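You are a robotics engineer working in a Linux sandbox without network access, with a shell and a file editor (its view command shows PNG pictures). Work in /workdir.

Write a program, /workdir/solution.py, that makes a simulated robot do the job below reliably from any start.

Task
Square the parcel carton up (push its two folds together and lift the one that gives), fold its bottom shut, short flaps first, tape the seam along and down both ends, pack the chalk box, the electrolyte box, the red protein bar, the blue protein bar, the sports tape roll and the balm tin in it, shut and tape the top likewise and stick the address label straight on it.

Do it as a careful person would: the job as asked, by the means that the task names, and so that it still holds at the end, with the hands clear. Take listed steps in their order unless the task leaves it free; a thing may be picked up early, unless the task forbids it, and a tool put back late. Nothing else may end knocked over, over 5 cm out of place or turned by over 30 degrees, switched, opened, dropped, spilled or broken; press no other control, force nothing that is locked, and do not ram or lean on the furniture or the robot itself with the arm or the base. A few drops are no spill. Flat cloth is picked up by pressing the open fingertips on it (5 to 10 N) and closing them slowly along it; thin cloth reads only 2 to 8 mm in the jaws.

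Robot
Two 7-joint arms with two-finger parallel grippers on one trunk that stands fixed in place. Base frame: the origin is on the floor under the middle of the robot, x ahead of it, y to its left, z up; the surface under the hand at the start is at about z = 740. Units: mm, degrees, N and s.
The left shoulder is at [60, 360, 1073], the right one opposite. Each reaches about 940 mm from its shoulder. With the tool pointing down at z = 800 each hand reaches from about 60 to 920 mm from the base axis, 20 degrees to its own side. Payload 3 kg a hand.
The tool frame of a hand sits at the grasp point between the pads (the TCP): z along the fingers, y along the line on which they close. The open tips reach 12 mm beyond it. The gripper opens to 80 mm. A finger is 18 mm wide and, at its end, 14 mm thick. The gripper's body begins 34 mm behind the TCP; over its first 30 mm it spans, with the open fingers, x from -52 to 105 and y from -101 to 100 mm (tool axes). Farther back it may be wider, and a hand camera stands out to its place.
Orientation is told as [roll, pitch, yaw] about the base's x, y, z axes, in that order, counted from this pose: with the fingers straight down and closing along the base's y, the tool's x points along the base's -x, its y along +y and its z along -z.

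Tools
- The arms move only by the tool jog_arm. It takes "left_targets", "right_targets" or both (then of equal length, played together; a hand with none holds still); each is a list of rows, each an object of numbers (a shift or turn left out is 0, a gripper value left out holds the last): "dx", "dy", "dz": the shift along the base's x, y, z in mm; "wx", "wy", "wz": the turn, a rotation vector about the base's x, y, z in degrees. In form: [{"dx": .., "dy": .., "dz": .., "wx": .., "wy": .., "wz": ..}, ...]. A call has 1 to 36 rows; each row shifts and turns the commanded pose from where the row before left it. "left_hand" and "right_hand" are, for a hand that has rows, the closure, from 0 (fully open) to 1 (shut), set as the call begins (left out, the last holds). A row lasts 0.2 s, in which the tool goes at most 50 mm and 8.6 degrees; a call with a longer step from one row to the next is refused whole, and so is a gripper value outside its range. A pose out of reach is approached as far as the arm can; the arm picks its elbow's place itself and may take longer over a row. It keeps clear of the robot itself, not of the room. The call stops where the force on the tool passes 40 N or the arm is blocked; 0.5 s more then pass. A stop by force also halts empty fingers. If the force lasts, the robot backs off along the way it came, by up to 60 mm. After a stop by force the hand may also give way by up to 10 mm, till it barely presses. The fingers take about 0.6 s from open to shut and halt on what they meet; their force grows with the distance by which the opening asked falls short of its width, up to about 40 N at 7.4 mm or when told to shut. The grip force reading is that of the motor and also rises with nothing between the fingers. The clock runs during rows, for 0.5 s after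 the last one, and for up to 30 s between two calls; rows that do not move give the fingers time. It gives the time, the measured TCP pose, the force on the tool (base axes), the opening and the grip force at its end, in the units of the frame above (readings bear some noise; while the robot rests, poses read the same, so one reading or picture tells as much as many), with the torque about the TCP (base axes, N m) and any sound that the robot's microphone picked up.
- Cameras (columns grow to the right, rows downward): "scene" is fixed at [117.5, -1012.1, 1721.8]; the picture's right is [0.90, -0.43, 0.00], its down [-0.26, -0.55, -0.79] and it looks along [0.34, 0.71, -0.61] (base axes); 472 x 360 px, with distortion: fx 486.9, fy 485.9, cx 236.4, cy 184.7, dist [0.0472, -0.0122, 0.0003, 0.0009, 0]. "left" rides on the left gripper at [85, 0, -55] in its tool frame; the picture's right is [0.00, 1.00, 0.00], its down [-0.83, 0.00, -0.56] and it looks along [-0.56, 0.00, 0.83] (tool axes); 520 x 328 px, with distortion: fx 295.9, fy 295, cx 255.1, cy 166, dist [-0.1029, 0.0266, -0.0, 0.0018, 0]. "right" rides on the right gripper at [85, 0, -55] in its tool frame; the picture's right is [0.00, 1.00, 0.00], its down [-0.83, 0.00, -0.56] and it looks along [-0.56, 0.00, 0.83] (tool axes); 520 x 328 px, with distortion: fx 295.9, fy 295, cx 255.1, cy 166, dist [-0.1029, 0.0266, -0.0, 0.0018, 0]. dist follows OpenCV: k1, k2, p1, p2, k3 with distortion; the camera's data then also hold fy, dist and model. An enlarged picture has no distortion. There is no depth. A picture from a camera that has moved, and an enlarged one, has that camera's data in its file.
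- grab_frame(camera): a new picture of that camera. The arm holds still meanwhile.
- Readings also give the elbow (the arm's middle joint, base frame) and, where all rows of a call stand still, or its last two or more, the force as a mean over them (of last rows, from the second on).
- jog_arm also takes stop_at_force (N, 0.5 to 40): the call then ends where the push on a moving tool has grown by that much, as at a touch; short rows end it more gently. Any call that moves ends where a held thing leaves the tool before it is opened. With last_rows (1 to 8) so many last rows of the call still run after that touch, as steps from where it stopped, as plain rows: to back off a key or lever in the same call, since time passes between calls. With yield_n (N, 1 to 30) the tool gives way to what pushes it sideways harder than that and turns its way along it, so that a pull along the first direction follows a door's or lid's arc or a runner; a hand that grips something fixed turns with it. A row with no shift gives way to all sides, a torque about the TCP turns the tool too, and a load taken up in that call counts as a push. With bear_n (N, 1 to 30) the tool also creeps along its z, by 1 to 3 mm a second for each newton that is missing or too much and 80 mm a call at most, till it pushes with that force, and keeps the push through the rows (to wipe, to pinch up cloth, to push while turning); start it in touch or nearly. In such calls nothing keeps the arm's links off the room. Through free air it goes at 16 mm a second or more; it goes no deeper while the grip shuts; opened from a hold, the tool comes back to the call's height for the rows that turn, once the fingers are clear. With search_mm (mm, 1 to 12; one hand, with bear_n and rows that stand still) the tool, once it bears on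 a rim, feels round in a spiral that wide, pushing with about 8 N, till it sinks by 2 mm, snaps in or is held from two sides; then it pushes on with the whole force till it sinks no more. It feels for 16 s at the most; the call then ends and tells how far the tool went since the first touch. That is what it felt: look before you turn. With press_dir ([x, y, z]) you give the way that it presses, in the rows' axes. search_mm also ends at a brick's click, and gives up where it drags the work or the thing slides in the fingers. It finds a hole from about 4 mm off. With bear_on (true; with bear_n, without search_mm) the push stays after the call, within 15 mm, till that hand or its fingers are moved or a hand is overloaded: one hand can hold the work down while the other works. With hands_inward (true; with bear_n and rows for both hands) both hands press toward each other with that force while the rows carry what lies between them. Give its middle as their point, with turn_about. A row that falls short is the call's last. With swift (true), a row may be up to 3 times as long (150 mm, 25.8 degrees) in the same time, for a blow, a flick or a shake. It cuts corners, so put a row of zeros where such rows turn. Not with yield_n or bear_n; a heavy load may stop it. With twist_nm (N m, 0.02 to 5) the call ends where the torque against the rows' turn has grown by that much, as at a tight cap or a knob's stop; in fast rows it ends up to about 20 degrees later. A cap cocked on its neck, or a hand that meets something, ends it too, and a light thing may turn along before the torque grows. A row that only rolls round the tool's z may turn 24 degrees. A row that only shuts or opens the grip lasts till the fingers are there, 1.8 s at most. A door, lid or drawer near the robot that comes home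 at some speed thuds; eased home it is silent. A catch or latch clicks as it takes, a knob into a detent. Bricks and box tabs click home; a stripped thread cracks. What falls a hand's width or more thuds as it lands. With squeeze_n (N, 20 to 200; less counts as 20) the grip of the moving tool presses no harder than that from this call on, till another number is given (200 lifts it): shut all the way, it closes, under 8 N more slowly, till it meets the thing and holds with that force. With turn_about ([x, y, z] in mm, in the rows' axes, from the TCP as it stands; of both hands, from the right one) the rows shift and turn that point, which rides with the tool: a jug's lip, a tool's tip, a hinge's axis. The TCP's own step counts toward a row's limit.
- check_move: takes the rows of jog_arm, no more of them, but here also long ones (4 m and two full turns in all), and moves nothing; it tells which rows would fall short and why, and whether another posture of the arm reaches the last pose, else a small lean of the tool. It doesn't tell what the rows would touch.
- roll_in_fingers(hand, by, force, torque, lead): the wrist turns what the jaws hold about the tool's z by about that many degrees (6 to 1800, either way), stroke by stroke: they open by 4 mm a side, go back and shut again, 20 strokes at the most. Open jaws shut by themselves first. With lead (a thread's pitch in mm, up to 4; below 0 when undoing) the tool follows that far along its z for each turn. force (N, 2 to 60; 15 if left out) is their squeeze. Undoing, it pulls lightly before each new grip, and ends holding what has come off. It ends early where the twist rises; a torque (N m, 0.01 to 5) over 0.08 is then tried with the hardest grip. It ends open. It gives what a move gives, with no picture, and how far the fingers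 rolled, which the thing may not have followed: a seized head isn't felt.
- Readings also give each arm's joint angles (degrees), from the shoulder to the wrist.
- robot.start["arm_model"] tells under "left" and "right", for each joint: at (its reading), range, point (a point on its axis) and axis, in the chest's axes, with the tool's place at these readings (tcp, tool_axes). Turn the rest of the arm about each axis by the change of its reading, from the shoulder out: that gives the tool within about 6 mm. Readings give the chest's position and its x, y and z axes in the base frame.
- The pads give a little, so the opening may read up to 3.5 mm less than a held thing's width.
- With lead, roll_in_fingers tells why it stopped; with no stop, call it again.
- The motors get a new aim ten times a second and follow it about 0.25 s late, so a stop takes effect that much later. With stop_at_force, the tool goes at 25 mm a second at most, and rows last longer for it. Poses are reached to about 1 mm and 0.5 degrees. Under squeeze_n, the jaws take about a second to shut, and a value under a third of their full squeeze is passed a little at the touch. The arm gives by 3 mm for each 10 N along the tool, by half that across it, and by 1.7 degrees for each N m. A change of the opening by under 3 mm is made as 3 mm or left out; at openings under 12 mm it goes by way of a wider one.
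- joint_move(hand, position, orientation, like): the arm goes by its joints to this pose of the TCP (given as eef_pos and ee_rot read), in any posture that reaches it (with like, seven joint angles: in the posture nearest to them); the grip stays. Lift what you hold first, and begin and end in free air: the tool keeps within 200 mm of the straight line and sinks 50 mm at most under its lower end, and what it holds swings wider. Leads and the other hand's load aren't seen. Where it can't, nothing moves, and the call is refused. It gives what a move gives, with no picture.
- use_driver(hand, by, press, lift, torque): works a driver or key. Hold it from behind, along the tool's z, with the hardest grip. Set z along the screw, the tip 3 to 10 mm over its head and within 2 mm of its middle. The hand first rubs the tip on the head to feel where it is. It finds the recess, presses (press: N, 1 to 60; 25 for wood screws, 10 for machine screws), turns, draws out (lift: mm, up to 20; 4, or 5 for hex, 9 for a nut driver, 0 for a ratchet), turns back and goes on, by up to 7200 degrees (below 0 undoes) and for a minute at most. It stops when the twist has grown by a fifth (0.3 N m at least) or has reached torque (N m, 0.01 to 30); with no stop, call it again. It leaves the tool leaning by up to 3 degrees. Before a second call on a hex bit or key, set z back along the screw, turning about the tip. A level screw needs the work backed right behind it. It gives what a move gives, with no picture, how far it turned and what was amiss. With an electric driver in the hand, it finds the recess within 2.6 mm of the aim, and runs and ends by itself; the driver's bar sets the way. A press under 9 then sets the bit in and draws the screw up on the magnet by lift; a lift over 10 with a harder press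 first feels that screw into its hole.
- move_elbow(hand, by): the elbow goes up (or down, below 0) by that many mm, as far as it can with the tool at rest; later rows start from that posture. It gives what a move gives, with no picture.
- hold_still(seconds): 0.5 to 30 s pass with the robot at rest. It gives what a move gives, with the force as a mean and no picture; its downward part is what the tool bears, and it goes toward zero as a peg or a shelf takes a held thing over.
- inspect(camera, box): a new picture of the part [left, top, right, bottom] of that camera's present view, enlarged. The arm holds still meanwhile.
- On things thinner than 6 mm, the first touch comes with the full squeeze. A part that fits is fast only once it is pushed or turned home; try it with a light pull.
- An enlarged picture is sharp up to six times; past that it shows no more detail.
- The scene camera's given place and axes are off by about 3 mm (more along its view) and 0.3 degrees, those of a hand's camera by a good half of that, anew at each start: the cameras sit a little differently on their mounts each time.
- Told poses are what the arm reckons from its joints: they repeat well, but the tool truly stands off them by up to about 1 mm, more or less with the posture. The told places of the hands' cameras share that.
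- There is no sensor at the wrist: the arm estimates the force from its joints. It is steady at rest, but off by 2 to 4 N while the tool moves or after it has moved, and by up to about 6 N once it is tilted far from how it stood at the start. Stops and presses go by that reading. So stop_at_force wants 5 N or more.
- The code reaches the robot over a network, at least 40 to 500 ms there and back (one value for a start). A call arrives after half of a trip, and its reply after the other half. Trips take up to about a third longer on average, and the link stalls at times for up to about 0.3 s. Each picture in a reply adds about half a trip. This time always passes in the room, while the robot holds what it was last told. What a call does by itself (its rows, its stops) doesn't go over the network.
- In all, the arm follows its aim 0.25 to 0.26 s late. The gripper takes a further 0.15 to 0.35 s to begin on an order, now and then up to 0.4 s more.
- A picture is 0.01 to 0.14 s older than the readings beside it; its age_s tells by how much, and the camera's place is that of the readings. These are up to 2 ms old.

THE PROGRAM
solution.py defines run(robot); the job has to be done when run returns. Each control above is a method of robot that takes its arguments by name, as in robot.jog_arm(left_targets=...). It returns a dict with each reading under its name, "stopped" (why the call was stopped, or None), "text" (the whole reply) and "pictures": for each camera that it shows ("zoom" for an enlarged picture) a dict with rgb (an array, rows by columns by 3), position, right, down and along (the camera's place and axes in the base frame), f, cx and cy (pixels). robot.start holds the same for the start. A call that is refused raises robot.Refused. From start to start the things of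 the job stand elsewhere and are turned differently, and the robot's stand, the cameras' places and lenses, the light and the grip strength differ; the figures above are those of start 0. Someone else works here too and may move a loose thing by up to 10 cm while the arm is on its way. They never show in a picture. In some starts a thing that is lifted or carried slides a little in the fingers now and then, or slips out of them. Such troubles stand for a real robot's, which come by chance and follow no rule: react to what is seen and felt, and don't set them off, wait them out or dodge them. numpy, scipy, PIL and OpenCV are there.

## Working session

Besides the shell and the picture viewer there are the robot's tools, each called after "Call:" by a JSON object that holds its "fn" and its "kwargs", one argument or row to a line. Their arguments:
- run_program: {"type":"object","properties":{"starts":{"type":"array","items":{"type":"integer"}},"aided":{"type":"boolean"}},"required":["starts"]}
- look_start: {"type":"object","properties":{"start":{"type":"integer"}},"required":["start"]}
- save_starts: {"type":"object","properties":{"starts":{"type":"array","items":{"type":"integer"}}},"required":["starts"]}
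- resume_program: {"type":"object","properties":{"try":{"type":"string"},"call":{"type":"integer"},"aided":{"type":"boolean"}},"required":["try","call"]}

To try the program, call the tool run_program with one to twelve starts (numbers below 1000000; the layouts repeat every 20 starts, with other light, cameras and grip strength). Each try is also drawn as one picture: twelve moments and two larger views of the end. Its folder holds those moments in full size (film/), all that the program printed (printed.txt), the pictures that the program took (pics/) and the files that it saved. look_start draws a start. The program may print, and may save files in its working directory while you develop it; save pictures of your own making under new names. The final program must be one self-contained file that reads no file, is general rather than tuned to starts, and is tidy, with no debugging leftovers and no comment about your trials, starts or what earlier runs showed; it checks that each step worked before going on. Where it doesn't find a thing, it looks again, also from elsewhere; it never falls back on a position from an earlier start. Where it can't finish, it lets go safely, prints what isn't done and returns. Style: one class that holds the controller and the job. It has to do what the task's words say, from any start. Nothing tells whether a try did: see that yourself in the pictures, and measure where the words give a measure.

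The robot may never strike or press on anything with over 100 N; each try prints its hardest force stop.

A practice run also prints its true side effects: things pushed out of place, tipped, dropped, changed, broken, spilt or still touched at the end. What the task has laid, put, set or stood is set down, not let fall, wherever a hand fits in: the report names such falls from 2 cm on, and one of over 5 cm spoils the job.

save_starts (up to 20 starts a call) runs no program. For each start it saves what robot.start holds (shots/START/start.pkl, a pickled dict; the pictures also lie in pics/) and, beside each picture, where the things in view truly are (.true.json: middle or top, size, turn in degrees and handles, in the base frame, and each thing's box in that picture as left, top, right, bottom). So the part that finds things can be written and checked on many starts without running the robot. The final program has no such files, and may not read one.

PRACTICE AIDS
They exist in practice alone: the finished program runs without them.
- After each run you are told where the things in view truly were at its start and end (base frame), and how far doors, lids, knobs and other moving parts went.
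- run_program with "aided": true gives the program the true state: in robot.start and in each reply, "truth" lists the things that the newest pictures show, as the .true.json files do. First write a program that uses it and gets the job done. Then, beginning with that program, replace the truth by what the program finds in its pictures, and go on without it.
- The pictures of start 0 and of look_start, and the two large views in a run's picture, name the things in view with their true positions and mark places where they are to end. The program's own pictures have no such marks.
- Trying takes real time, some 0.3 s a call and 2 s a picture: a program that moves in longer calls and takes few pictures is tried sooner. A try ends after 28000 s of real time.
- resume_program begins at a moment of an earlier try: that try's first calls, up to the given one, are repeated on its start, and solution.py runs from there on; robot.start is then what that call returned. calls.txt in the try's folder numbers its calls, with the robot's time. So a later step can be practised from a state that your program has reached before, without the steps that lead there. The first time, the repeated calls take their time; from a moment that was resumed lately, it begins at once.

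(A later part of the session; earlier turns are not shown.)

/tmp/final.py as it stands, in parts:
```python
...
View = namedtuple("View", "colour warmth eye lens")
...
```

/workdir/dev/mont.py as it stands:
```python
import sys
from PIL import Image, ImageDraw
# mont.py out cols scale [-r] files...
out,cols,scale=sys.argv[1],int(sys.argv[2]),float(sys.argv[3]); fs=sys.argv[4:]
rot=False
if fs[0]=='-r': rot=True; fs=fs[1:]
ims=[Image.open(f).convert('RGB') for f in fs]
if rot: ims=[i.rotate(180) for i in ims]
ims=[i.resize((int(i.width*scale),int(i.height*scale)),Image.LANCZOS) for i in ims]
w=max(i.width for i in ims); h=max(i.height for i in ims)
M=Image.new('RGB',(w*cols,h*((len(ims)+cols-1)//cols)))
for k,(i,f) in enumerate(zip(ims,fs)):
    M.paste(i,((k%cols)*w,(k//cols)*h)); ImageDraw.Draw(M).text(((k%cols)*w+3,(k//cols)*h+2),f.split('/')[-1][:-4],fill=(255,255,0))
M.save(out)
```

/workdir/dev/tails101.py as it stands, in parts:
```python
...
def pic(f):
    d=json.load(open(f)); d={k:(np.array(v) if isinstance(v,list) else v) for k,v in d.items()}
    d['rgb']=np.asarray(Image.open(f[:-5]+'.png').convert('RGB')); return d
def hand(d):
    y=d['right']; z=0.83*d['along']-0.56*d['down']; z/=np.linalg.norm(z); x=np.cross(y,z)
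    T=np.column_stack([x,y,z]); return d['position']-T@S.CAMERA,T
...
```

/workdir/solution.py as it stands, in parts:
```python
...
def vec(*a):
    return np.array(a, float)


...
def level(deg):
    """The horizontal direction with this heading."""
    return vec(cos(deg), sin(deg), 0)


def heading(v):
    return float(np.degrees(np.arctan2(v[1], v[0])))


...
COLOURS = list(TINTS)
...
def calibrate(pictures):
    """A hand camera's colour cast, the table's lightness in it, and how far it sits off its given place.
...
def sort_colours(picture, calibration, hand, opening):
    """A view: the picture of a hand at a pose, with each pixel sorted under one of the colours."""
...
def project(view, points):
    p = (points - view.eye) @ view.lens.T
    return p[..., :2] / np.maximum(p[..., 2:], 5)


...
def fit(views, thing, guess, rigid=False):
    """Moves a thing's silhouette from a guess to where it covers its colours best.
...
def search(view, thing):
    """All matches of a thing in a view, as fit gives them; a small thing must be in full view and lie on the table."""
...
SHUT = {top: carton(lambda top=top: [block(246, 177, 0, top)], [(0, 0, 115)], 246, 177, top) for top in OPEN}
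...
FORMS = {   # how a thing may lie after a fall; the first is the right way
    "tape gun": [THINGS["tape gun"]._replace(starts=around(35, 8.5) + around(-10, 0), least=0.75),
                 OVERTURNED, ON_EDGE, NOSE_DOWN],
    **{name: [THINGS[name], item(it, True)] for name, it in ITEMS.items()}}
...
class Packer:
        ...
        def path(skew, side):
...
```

View /workdir/chk/s244.png

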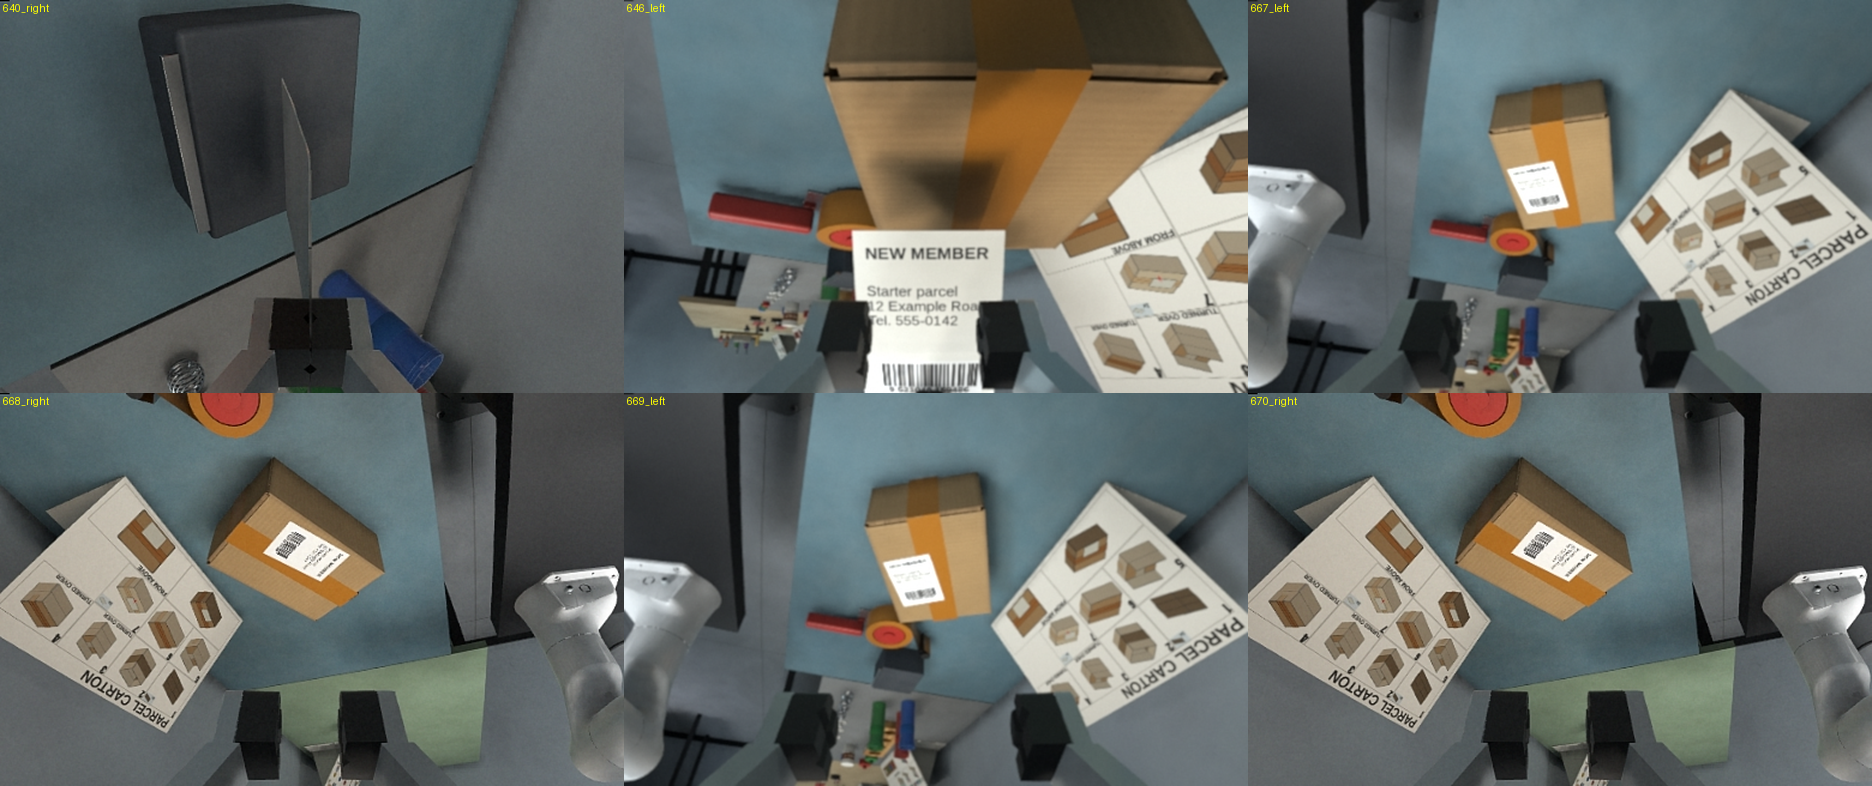

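```bash
cd /workdir && cat > dev/t_aim.py <<'E'
import sys,re
src=open('/workdir/dev/tails101.py').read(); sys.argv=sys.argv[:1]+['0']; exec(src.split('tiles=[]')[0])
def num(f): return int(os.path.basename(f).split('_')[0])
def load(run):
    fs=sorted(glob.glob(f'{run}/pics/*.json'),key=num)
    cal={h:S.calibrate([pic(f) for f in fs if f.endswith(h+'.json')][1:4]) for h in S.HANDS}
    def view(f,o=80):
        d=pic(f); return S.sort_colours(d,cal['left' if f.endswith('left.json') else 'right'],hand(d),o)
    return fs,view
if __name__=='__main__':
  for run in sorted(glob.glob('runs/101_*')+glob.glob('runs/103_*')+glob.glob('runs/093_*')):
    if 'The parcel is packed' not in open(run+'/printed.txt').read(): continue
    fs,view=load(run); L=[(f,np.array(json.load(open(f))['along']),np.array(json.load(open(f))['position'])) for f in fs]
    k=[i for i,((f,a,_),(g,b,_)) in enumerate(zip(L,L[1:])) if f.endswith('left.json') and g.endswith('right.json') and abs(a[2]-b[2])<0.02 and np.linalg.norm(a[:2]+b[:2])<0.05][-1]
    c=(L[k][2]+L[k+1][2])/2; g=S.vec(c[0],c[1],S.heading(L[k][2]-L[k+1][2]))
    q0,p0=S.fit([view(fs[k]),view(fs[k+1])],S.SHUT[S.UPRIGHT],g,True)
    j=[i for i in range(k+2,len(fs)) if fs[i].endswith('left.json') and L[i][2][2]<1120][-1]
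    q1,p1=S.fit([view(fs[j],30)],S.SHUT[S.UPRIGHT],p0,True)
    vs=[view(fs[j+1],50),view(fs[j+2],16)]
    q2,p2=S.fit(vs,S.SHUT[S.UPRIGHT],p0,True)
    q3,p3=S.fit(vs,S.STUCK_LABEL,S.vec(*(p2[:2]-S.level(p2[2]-90)[:2]*43.5),p2[2]))
    print(run[5:],'close q%.2f'%q1,(p1-p0).round(1),'end',(p2-p0).round(1),'label skew %.1f across %.0f'%(p3[2]-p2[2],(p3-p2)[:2]@S.level(p2[2]-90)[:2]))
E
python3 dev/t_aim.py; grep -n "^def carton" -A4 solution.py; grep -n "^def weights" -A4 solution.py;  grep -n "^STUCK_LABEL" -A2 solution.py; python3 dev/mont.py chk/s238.png 3 1.2 runs/103_start238/pics/{544,560,579}_left.png
```

```text
093_start160 close q0.97 [ 0.4 -2.6 -1.1] end [ 1.6 -0.3  0.1] label skew -1.4 across -47
093_start161 close q0.98 [ 1.1 -2.  -0.5] end [ 4.  -3.4  0.5] label skew -0.2 across -46
093_start162 close q0.98 [-0.  -2.2 -0.9] end [ 3.1 -1.9  0.6] label skew -0.8 across -47
093_start163 close q0.97 [ 3.3 -3.6  0.3] end [ 3.2 -2.4  0.2] label skew 0.3 across -45
093_start164 close q0.97 [ 1.3 -2.8 -0.8] end [ 1.7 -2.3 -0.6] label skew 0.4 across -46
093_start165 close q0.97 [ 1.2 -3.5 -0.7] end [ 1.7 -1.6  0.1] label skew -0.5 across -49
093_start166 close q0.97 [ 3.1 -1.9  0.6] end [ 3.3 -1.5  0.5] label skew 1.0 across -44
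093_start167 close q0.98 [ 0.3  0.8 -0.9] end [ 3.6 -2.7  0.5] label skew -2.6 across -43
093_start168 close q0.98 [-0.2 -3.3 -1.8] end [ 3.2 -3.1  0. ] label skew -1.0 across -47
093_start170 close q0.97 [-0.1 -2.1 -1.5] end [ 2.6 -1.5  0.3] label skew -0.8 across -47
093_start171 close q0.97 [ 4.5 -4.4  0.9] end [ 2.9 -3.7  0.6] label skew 0.0 across -42
101_start223 close q0.98 [ 2.4 -2.   0.5] end [ 2.9 -2.6  0.4] label skew -0.5 across -45
101_start224 close q0.97 [ 1.8 -2.3  0.4] end [ 1.7 -1.5  0.1] label skew 0.6 across -44
101_start225 close q0.98 [ 1.  -1.7 -0.2] end [ 2.4 -0.8  0.4] label skew 0.3 across -47
101_start226 close q0.98 [ 1.2 -2.  -0.3] end [ 2.4 -2.7 -0. ] label skew -0.0 across -47
101_start227 close q0.97 [-0.3 -2.  -2.3] end [ 1.3 -1.8 -0.1] label skew -2.9 across -46
101_start228 close q0.97 [ 0.8 -2.9 -1.4] end [ 2.5 -1.2 -0.1] label skew -0.6 across -47
101_start229 close q0.97 [ 2.1 -3.8 -0.3] end [ 2.2 -2.  -0.2] label skew 0.0 across -41
101_start230 close q0.97 [ 0.6 -2.2 -0.6] end [ 2.7 -1.7  0.1] label skew -0.9 across -48
101_start231 close q0.97 [ 5.1 -4.8  0.8] end [ 1.6 -0.5  0.1] label skew 1.0 across -43
101_start232 close q0.98 [ 1.8 -2.9 -0.5] end [ 3.3 -1.8  0.1] label skew -0.5 across -47
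101_start233 close q0.97 [ 3.2 -3.   1.4] end [ 2.9 -0.8  0.6] label skew 1.4 across -43
101_start234 close q0.98 [-0.5 -2.6 -2.1] end [ 0.3 -1.6 -0.6] label skew -1.8 across -47
103_start235 close q0.97 [-0.7 -1.4 -1.7] end [ 2.6 -3.6 -0. ] label skew -0.4 across -48
103_start236 close q0.98 [ 2.6 -4.  -0. ] end [ 3.  -1.4 -0.1] label skew 0.1 across -47
103_start237 close q0.97 [ 2.5 -2.5 -0.5] end [ 3.5 -2.6  0.1] label skew 0.0 across -46
103_start239 close q0.97 [ 5.3 -4.5  1. ] end [ 3.3 -2.4  0.4] label skew 0.7 across -42
103_start240 close q0.97 [ 3.2 -4.  -0.1] end [ 3.3 -1.9  0.4] label skew -0.0 across -44
103_start241 close q0.97 [ 0.  -3.  -2.1] end [3.3 0.3 0.3] label skew -1.8 across -48
103_start242 close q0.97 [ 1.8 -3.9 -0.7] end [ 3.9 -0.5  0.7] label skew -1.2 across -48
103_start243 close q0.98 [ 3.4 -4.1  0. ] end [ 3.7 -2.8  0.2] label skew 0.3 across -43
103_start244 close q0.97 [10.  -2.8  4.8] end [ 2.7 -0.3  0.2] label skew 5.1 across -38
103_start245 close q0.98 [ 2.  -4.3 -0.3] end [ 5.3 -1.5  0.5] label skew -0.7 across -48
103_start246 close q0.98 [ 1.7 -1.9  0.2] end [ 1.7 -0.8 -0. ] label skew -0.5 across -44
497:def carton(shape, starts, length, width, height):
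498-    return Thing(shape, weights(-0.2, card=1, orange=0.3, yellow=0), (["card"], height / 2, 15000, 1e6), starts,
499-                 [(0, 0, length / 2, width / 2, 0, height, 0)], 0, 0.85)
500-
501-
467:def weights(rest, **given):
468-    """How much each colour speaks for a thing."""
469-    return {**dict.fromkeys(COLOURS, rest), "table": -1, "hidden": 0, **given}
470-
471-
569:STUCK_LABEL = THINGS["label"]._replace(shape=lambda: [block(114, 76, UPRIGHT, UPRIGHT)])
570-
571-SURVEY = [((480, 400), (480, -400)), ((760, 380), (740, -80)), ((700, 60), (700, -460))]   # for each hand to look at
```

View /workdir/chk/s238.png

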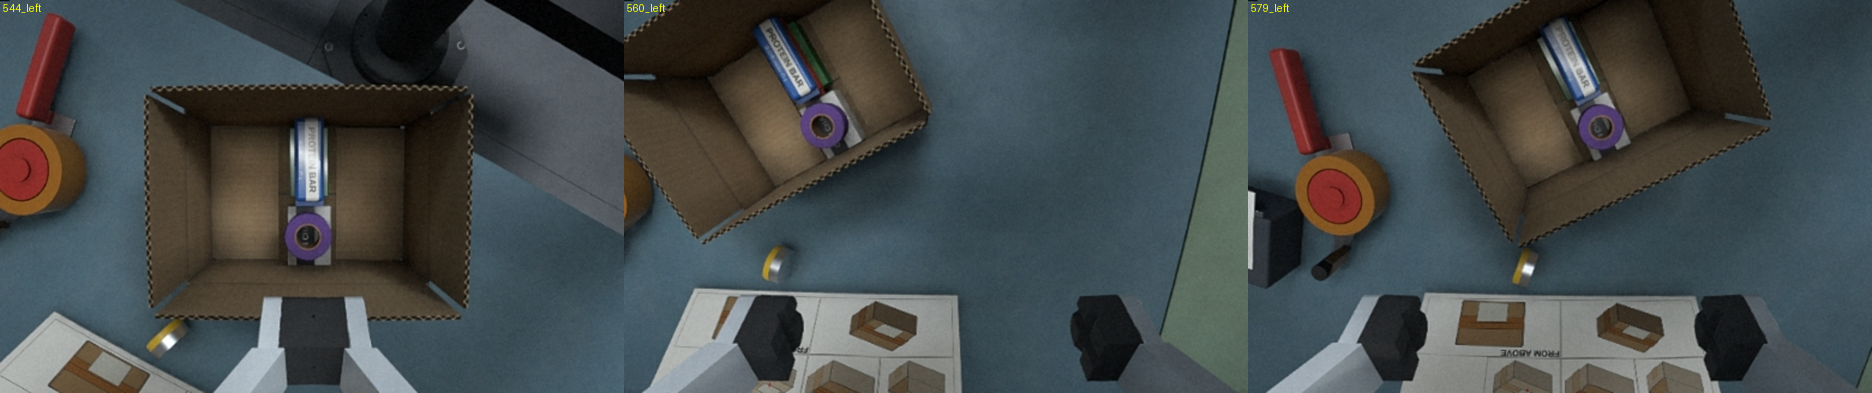

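```bash
cd /workdir && sed -n 340,371p solution.py; sed -n 410,431p solution.py; sed -n 502,513p solution.py; sed -n 519,523p solution.py; grep -n "UPTURNED_TIN =" -B1 -A8 solution.py; grep -n '"balm tin": Item' solution.py; grep -n "def topple" -A33 solution.py | cut -d- -f2-; cat > dev/t_tin238.py <<'E'
import sys; sys.path.insert(0,'/workdir/dev')
from t_aim import *
fs,view=load('runs/103_start238')
for n in (560,566,579,548):
    v=view(f'runs/103_start238/pics/{n}_left.json')
    x,y=S.project(v,S.vec(773,-121,766)).astype(int)
    w=v.colour[y-18:y+18,max(0,x-14):x+14]
    print(n,{S.COLOURS[k]:int(c) for k,c in zip(*np.unique(w,return_counts=True))})
    for form in S.FORMS['balm tin']:
        print('   ',[(round(float(q),2),p.round().tolist()) for q,p in S.search(v,form) if np.linalg.norm(p[:2]-(773,-121))<60],form.least)
    print('    fit',S.fit([v],S.FORMS['balm tin'][1],S.vec(773,-121,-15)))
E
python3 dev/t_tin238.py
```

```text
def shows(view, *colours):
    return np.isin(view.colour, [COLOURS.index(c) for c in colours])


def patches(view, colours, height, least, most):
    """The places, at a height, of the largest patches in these colours whose area in square mm lies in a range."""
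    mask = cv2.morphologyEx(shows(view, *colours).astype(np.uint8), cv2.MORPH_OPEN, np.ones((3, 3)))
    stats, middles = cv2.connectedComponentsWithStats(mask)[2:]
    places = ground(view, middles[1:], height)
    areas = stats[1:, 4] * abs(np.cross(*[ground(view, middles[1:] + d, height) - places for d in np.eye(2)])[:, 2])
    return [places[k] for k in np.argsort(-areas) if least < areas[k] < most][:8]


def silhouette(view, parts, pose):
    """A window of a view around convex parts at a pose, and how far they cover each pixel in it, up to 255."""
    outlines = [project(view, placed(part, pose)) for part in parts]
    points, size = np.vstack(outlines), view.colour.shape[::-1]
    low = np.clip(points.min(0) - 8, 0, np.subtract(size, 1)).astype(int)
    high = np.clip(points.max(0) + 9, low + 1, size).astype(int)
    cover = np.zeros((high - low)[::-1], np.uint8)
    for outline in outlines:
        cv2.fillConvexPoly(cover, cv2.convexHull(((outline - low) * 16).astype(np.int32)), 255, cv2.LINE_AA, 4)
    return np.s_[low[1]:high[1], low[0]:high[0]], cover


def share(view, parts, pose, *colours):
    """How much of what is seen of convex parts at a pose shows these colours."""
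    window, cover = silhouette(view, parts, pose)
    seen = (cover > 127) & ~shows(view, "hidden")[window]
    return shows(view, *colours)[window][seen].sum() / (seen.sum() + 20)


def search(view, thing):
    """All matches of a thing in a view, as fit gives them; a small thing must be in full view and lie on the table."""
    matches = []
    for place in patches(view, *thing.patch):
        for start in thing.starts:
            quality, pose = fit([view], thing, np.r_[place[:2] + start[:2], start[2:]])
            if thing.ground:
                points = project(view, placed(np.vstack(thing.shape()), pose))
                whole = points.min() > 0 and (points < view.colour.shape[::-1]).all()
                window, cover = silhouette(view, thing.shape(), pose)
                hidden, floor = shows(view, "hidden")[window], shows(view, "table", "card")[window]
                beside = (cover < 128) & ~hidden
                quality *= whole * (hidden[cover > 127].sum() < 0.2 * (cover > 127).sum())
                quality *= min(1, floor[beside].sum() / (beside.sum() + 1) / thing.ground)
            else:
                quality *= abs(pose[2] - start[2]) < 60
            for part, *colours in thing.marks:
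                quality *= min(1, 2 * share(view, [part], pose, *colours))
            matches.append((quality, pose))
    return matches


def item(it, on_edge=False):
    round_one = it.length == it.width
    part = disc(it.length, 0, it.height) if round_one else block(it.length, it.width, 0, it.height)
    body = (0, 0, it.length / 2, it.height) if round_one else (it.length / 2, it.width / 2, 0, it.height)
    if on_edge:
        part, body = part[:, [0, 2, 1]] + (0, -it.height / 2, it.width / 2), (it.length / 2, it.height / 2, 0, it.width)
    printed = dict(white=0, grey=int(it.colour == "white"), black=0)
    return Thing(lambda: [part], weights(-1, **{**printed, it.colour: 1}), ([it.colour], it.height / 2, 300, 12000),
                 [(0, 0, yaw) for yaw in ((0,) if round_one and not on_edge else (0, 60, 120))],
                 [(0, 0, *body, 0)], 0.6, 0.76 if it.colour == "white" else 0.65)


def around(x, y):
    """Guesses for a thing's pose at any yaw, from a patch that lies at this place on it."""
    return [(*-placed((x, y, 0), (0, 0, yaw))[:2], yaw) for yaw in range(0, 360, 45)]


560-    [(-68, 0, 25, 28, 0, 200, 0), (25, 0, 118, 28, 0, 125, 0)], 0.76, (block(70, 36, 60, 60, (85, 0)), "orange"))
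561:UPTURNED_TIN = THINGS["balm tin"]._replace(weights=weights(-1, white=1, grey=1, yellow=1, black=0), least=0.8,
562-                                           patch=(["white", "grey"], 22, 1000, 4000))
563-FORMS = {   # how a thing may lie after a fall; the first is the right way
564-    "tape gun": [THINGS["tape gun"]._replace(starts=around(35, 8.5) + around(-10, 0), least=0.75),
565-                 OVERTURNED, ON_EDGE, NOSE_DOWN],
566-    **{name: [THINGS[name], item(it, True)] for name, it in ITEMS.items()}}
567-FORMS["balm tin"].append(UPTURNED_TIN)
568-HELD_GUN = THINGS["tape gun"]._replace(shape=lambda sag: [part - Z * sag for part in THINGS["tape gun"].shape()])
569-STUCK_LABEL = THINGS["label"]._replace(shape=lambda: [block(114, 76, UPRIGHT, UPRIGHT)])
464:    "balm tin": Item(52, 52, 22, "yellow", 1, 63, 40, 38, 12)}
1027:    def topple(self, hand, name):
        """Pinches a thing that stands on its edge by its top, and tilts it as far as the table lets the hand go."""
        def way(side, camera_behind):
            foot = centre + along * ahead + across * side * half + Z * 4
            arc = [(foot + turn @ (Z * (height + 2) - across * side * half), turn @ lean(along, 0, camera_behind))
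                   for turn in (rot(along, side * angle) for angle in range(0, 71, 2))]
            arc = [pose for pose in arc if (pose[0] + hull(2 * half) @ pose[1].T)[:, 2].min() > TABLE + 2.5]
            return [self.raised(hand, arc[0], 130), shifted(arc[0], -Z * 4), *arc[::-4][::-1],
                    shifted(arc[-1], -40 * arc[-1][1][:, 2])]

        def merit(how):
            landing = placed(np.vstack(thing.shape()) * (1, 1, 0.1), self.poses[name]) + across * how[0] * height
            onto_plate = 8 * how[0] * ((thing is NOSE_DOWN) - (thing is ON_EDGE))
            return (min(20, self.plan(hand, way(*how))[0]) + min(10, self.hand_room(hand, way(*how)[-2], 60, name))
                    + min(10, self.room(landing, name).min(), (landing[:, :2] - self.corners[0]).min()) + onto_plate)

        thing = self.things[name]
        ahead, _, _, half, _, height, _ = thing.bodies[0]
        self.set_jaws(hand, 2 * half + 30)
        for centre, along, across in self.sightings(name, hand):
            poses = way(*max([(side, behind) for side in (1, -1) for behind in (True, False)], key=merit))
            if self.hand_room(hand, poses[1], 2 * half + 30, name) < -12:
                raise Trouble(f"the hand has no room at the {name}")
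            self.swing(hand, poses)
        self.move(**{hand: shifted(poses[1], Z * 30)}, stop_at_force=14)
        self.move(**{hand: poses[1]}, step=8, stop_at_force=14)
        if self.set_jaws(hand, 0, 7, squeeze_n=20) < 10:
            self.things[name] = THINGS[name]
            raise Trouble(f"the {name} does not stand on its edge after all")
        self.move(**{hand: poses[2:-1]}, step=10, turn=4, stop_at_force=20, may_stop=True)
        self.set_jaws(hand, self.opening(hand) + 18, squeeze_n=200)
        self.move(**{hand: poses[-1]}, step=5)
        self.nudge(hand, Z * 60)

560 {'table': 389, 'grey': 143, 'card': 63, 'yellow': 144, 'white': 101, 'hidden': 168}
    [] 0.65
    [(0.0, [779.0, -135.0, -36.0]), (0.0, [818.0, -143.0, 60.0]), (0.0, [779.0, -137.0, 139.0])] 0.65
    [] 0.8
    fit (np.float32(0.44571593), array([ 775.93524269, -131.98047677,  -34.64375206]))
566 {'table': 464, 'grey': 181, 'card': 73, 'yellow': 160, 'white': 130}
    [(0.18, [777.0, -137.0, 0.0])] 0.65
    [(0.37, [769.0, -131.0, -49.0]), (0.36, [768.0, -131.0, 128.0]), (0.36, [768.0, -131.0, 128.0])] 0.65
    [] 0.8
    fit (np.float32(0.36547583), array([ 768.26972564, -130.70918492,  -49.14039956]))
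579 {'table': 446, 'grey': 197, 'card': 111, 'green': 1, 'yellow': 139, 'white': 97, 'black': 17}
    [] 0.65
    [] 0.65
    [] 0.8
    fit (np.float32(0.41752517), array([ 772.98527409, -123.05439123,  -14.58039628]))
548 {'table': 446, 'grey': 322, 'card': 61, 'green': 2, 'yellow': 92, 'white': 85}
    [] 0.65
    [(0.0, [779.0, -179.0, -0.0]), (0.0, [777.0, -153.0, 120.0]), (0.0, [777.0, -153.0, 120.0])] 0.65
    [(0.0, [785.0, -158.0, 0.0])] 0.8
    fit (np.float32(0.46484125), array([ 774.79485024, -148.66856675,  -59.85996348]))
```

```bash
cd /workdir; cat > dev/t_tin238.py <<'E'
import sys,pickle; sys.path.insert(0,'/workdir/dev')
from t_aim import *
PAL = dict(table=(60,90,110),grey=(128,128,128),card=(190,140,90),red=(255,0,0),green=(0,200,0),blue=(0,0,255),purple=(170,0,220),yellow=(255,255,0),orange=(255,130,0),white=(255,255,255),black=(0,0,0),hidden=(255,170,200))
fs,view=load('runs/103_start238')
cases=[(f'238/{n}',view(f'runs/103_start238/pics/{n}_left.json',80 if n!=544 else 0),S.vec(773,-121,766),None) for n in (544,560,566,579,548)]
for f in sorted(glob.glob('runs/09[2-9]_*/s*_balm.png')+glob.glob('runs/10[0-9]_*/s*_balm.png')):
    d=pickle.load(open(f.replace('_balm.png','.pkl'),'rb')); t=d['truth'].get('balm tin')
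    if t and 60<t['tilt']<120: cases.append((f[5:],S.View(*d['views'][0]),S.vec(*t['centre']),t['yaw']))
pickle.dump([(a,tuple(v),c,y) for a,v,c,y in cases],open('/tmp/tincases.pkl','wb')); print(len(cases),[c[0] for c in cases][5:])
ims=[]
for a,v,c,_ in cases[:16]:
    x,y=S.project(v,c).astype(int); im=np.array([PAL[k] for k in S.COLOURS],np.uint8)[v.colour]
    ims.append(np.asarray(Image.fromarray(im).crop((x-30,y-30,x+30,y+30)).resize((180,180),Image.NEAREST)))
while len(ims)%8: ims.append(0*ims[0])
Image.fromarray(np.vstack([np.hstack(ims[k:k+8]) for k in range(0,len(ims),8)])).save('chk/tin_edge.png')
E
python3 dev/t_tin238.py; cat dev/e_behind.py | cut -c1-220; grep -n '"left"\|left=' src/d_job.py | awk -F: '$1>385' | sed -n 1,200p | grep -v "^[6-9][0-9][0-9]:\|^10[0-9][0-9]:" | cut -c1-60 | awk -F: '{printf "%s ",$1}'; grep -n "def recover\|def make_room\|def free_spot\|def pack\|def take_label" src/d_job.py
```

```text
5 []

def _rng(self, k): return np.random.default_rng(int(self.robot.start['pictures']['left']['rgb'].astype(np.int64).sum()) + 1000 * int(k))
_pi = Packer.put_in
def _put_in(self, name):
    rng = _rng(self, 7)
    if name == list(ITEMS)[rng.integers(0, 6)] and not getattr(self, 'botched', 0):
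        self.botched = 1; c, s, far = self.place('carton'); a, f = rng.uniform(-70, 90), rng.uniform(135, 160)
        self.swing('left', [(c + s * a + far * f + Z * 300, lean(far, 0))]); self.nudge('left', -Z * 130, may_stop=True)
        self.set_jaws('left', 80, squeeze_n=200); self.wait(1); self.holds('left'); log('ASTRAY', name, int(a), int(f))
        raise Trouble('test')
    _pi(self, name)
Packer.put_in = _put_in
386 393 544 1103 1114 1115 1127 1128 1134 1135 1140 1141 1142 1152 1154 1155 1156 1157 1158 1161 1174 1203 1204 1207 1209 1212 1215 1217 1218 1219 1220 1221 1222 1235 1236 1238 1239 1240 1241 1243 1244 1245 1290 1291 1295 1296 1299 1300 1301 1306 1307 1308 1312 406:    def recover(self, hand, name):
541:    def make_room(self):
557:    def free_spot(self, hand):
1098:    def pack(self, name):
1249:    def take_label(self):
```

View /workdir/chk/tin_edge.png

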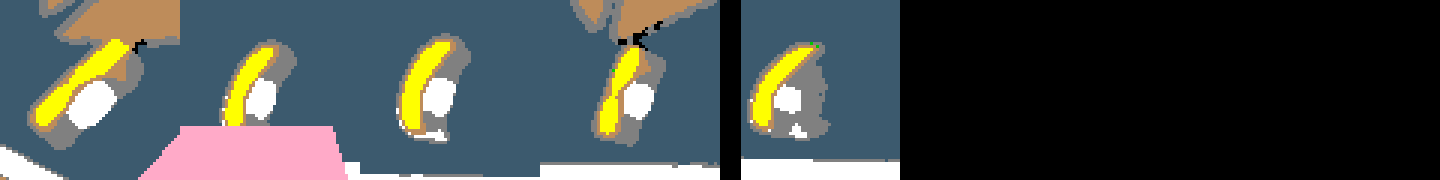

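```bash
cd /workdir && sed -n 406,425p src/d_job.py; sed -n 541,556p src/d_job.py; sed -n 1098,1246p src/d_job.py | grep -n '"left"\|left=\|def \|trace\|inside' | cut -c1-150 | grep -v '^[0-9]*:        def'; sed -n 1290,1298p src/d_job.py; grep -n "recover(\|set_aside(" src/*.py | cut -c1-90; sed -n 585,592p solution.py; sed -n 86,90p solution.py
```

```text
    def recover(self, hand, name):
        """Finds a thing that has slipped out of a hand and, if it has landed badly, lays it right."""
        if self.things[name].shape is not THINGS[name].shape:
            self.fallen.add(name)
        for _ in range(5):
            if name in self.fallen:
                self.set_jaws(hand, 80)
                self.find(name, hand)
            if self.things[name].shape not in (THINGS[name].shape, OVERTURNED.shape):
                if not self.make_way(name):
                    self.topple(hand, name)
            elif name == "tape gun" and self.gun_access(self.poses[name]) < -4:
                self.free_gun()
            elif self.things[name] is OVERTURNED:
                self.flip_gun()
            else:
                return
            self.fallen.add(name)
        raise Trouble(f"the {name} does not come to lie the right way")

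    def make_room(self):
        self.set_aside("right", "tape gun")
        for name in ITEMS:
            self.set_aside("left", name)

    def set_aside(self, hand, name):
        """Moves a thing, if it lies in the way of the work."""
        self.recover(hand, name)
        if leeway(name, self.poses[name], self.site[None])[0] < 0:
            if name in ITEMS:
                self.pick(name)
            else:
                self.take_gun()
            self.put_back(hand, self.free_spot(hand))
            self.trace("aside %s %s" % (name, self.poses[name].round()))

1:    def pack(self, name):
2:        if name in self.dropped and self.lies_inside(name):
6:            self.put_back("left", self.free_spot("left"))
11:        if not self.lies_inside(name):
14:    def lies_inside(self, name):
17:        self.swing("left", [viewpoint(centre + Z * 50, far, 3, 400)])
18:        view = self.look("left")
20:        self.inside(name, view, part)
24:    def near(self, name):
29:    def look_round(self, name):
30:        self.swing("left", [overlook(np.maximum(self.place(name)[0], (450, -np.inf, 0)))])
31:        view = self.look("left")
35:    def access(self, name, pose):
37:        return min(max(self.hand_room("left", grip, ITEMS[name].width + 26, name) for grip in grips(name, pose)),
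38:                   np.linalg.norm((pose - self.arms["left"].points[0])[:2]) - 330)
40:    def pick(self, name):
43:            return (3 * min(10, self.hand_room("left", grip, width + 26, name))
44:                    + min(20, self.plan("left", [shifted(grip, Z * 45), grip])[0])
45:                    + 2 * grip[1][:, 0] @ self.aim["left"][1][:, 0])
55:        self.recover("left", name)
57:        self.set_jaws("left", width + 26)
58:        grip = self.approach("left", name, grasp)
59:        self.trace("room %d" % self.hand_room("left", grip, width + 26, name), None)
60:        self.move(left=grip, step=10, stop_at_force=14)
61:        if abs(self.set_jaws("left", 0, 7, squeeze_n=20) - ITEMS[name].height) < 4:
64:        self.lift("left", name, grip, THINGS[name].shape()[0], width - 1)
66:    def free_item(self, name):
77:                self.put_back("left", self.free_spot("left"))
81:    def make_way(self, name):
91:            self.trace("way %s %d %d" % ((sites[best] - sites[0]).round(), apart[0], apart[best]), None)
95:    def rake(self, name, least):
106:                poses = [self.raised("left", start, 130), shifted(start, Z * 45), start, shifted(start, shift)]
107:                room = min(8, lane, *[self.hand_room("left", pose, 14, name) for pose in poses[2:]])
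110:        self.set_jaws("left", 14)
112:        for centre, _, _ in self.sightings(name, "left"):
115:            merit, way = max(best, key=lambda stroke: stroke[0] + 3 * min(10, self.plan("left", stroke[1])[0]))
118:            self.swing("left", way)
120:        self.trace("rake %s merit %d plan %d lean %d cam %d" % (shift.round(), merit, self.plan("left", way)[0], wrap(heading(way[2][1][:, 2]) - h
121:        self.move(left=way[1], stop_at_force=14)
122:        self.move(left=way[2], step=8, stop_at_force=12)
123:        self.move(left=way[3], step=8, stop_at_force=12, may_stop=True)
124:        self.nudge("left", Z * 60 - unit(shift) * 8, step=20)
125:        self.move(left=self.raised("left", self.aim["left"], 130))
129:    def put_in(self, name):
138:            self.swing("left", [at(330), at(low)])
139:        if not self.holds("left"):
141:        self.move(left=at(225, 14))
142:        why = self.move(left=[at(168, 14), at(166), at(low)], step=8, stop_at_force=10, may_stop=True)
143:        self.trace("in %s %.1f" % (bool(why), self.pose("left")[0][2] - TABLE - low), "left")
144:        if self.pose("left")[0][2] > TABLE + min(low + 40, UPRIGHT - 10):
146:        self.release("left", it.width + 16)
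147:        self.move(left=[at(168), at(230)], step=15)
148:        self.move(left=at(330))
        self.set_jaws("left", 30)
        for centre, s, far in self.sightings("carton", "left"):
            middle = centre - far * 43.5 + Z * UPRIGHT
            if "right" in self.loads:
                self.swing("right", [hold(130), hold(34)])
            self.swing("left", [dab(130, 90), dab(45, 0), dab(-50, 0)])
        self.trace("over", "left")
        if "right" in self.loads:
            self.move(right=[hold(h) for h in (85, 70, 50, 34)], step=6)
src/d_job.py:406:    def recover(self, hand, name):
src/d_job.py:542:        self.set_aside("right", "tape gun")
src/d_job.py:544:            self.set_aside("left", name)
src/d_job.py:546:    def set_aside(self, hand, name):
src/d_job.py:548:        self.recover(hand, name)
src/d_job.py:848:            self.recover("right", "tape gun")
src/d_job.py:885:        self.set_aside("right", "tape gun")
src/d_job.py:956:        self.recover("right", "tape gun")
src/d_job.py:1152:        self.recover("left", name)
def grips(name, pose):
    """The ways to take an item at a pose by its narrow sides."""
    it = ITEMS[name]
    ways = [level(pose[2] + turn) for turn in range(0, 360, 180 if it.length > it.width else 30)]
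    middle = vec(*pose[:2], TABLE + max(it.height - 4, 17))
    return [(middle - toward * (it.middle - it.reach), lean(toward, it.tilt)) for toward in ways]


def overlook(spot):
    """The hand's pose in which its camera looks down on a spot of the table and on what lies around that."""
    return viewpoint(spot, X, np.interp(spot[0], [450, 900], [5, 30]), 500)
```

```bash
cd /workdir; ls; wc -l src/*.py; ls dev | head -150
```

```text
chk
dev
keep
old
pics
runs
shots
solution.py
src
start0
  144 src/a_head.py
   97 src/b_arm.py
  367 src/c_see.py
 1318 src/d_job.py
 1926 total
all.sh
bare.pkl
base.py
col.py
cstat.py
dbg.py
drawlays.py
e_behind.py
e_drop.py
e_label.py
e_mix.py
e_reseat.py
ed.py
fake.py
final.py
found.pkl
fuzz.py
k6.py
kin.py
kk.py
last.sh
lay.py
lays.py
mk.py
mont.py
ortho.py
p5.py
pv.py
sitemap.py
sites.py
sum.sh
t_aim.py
t_gun.py
t_held.py
t_item.py
t_near.py
t_open.py
t_over.py
t_recentre.py
t_tape.py
t_tape2.py
t_tin.py
t_tin238.py
tails101.py
why.py
x1.py
x2.py
```

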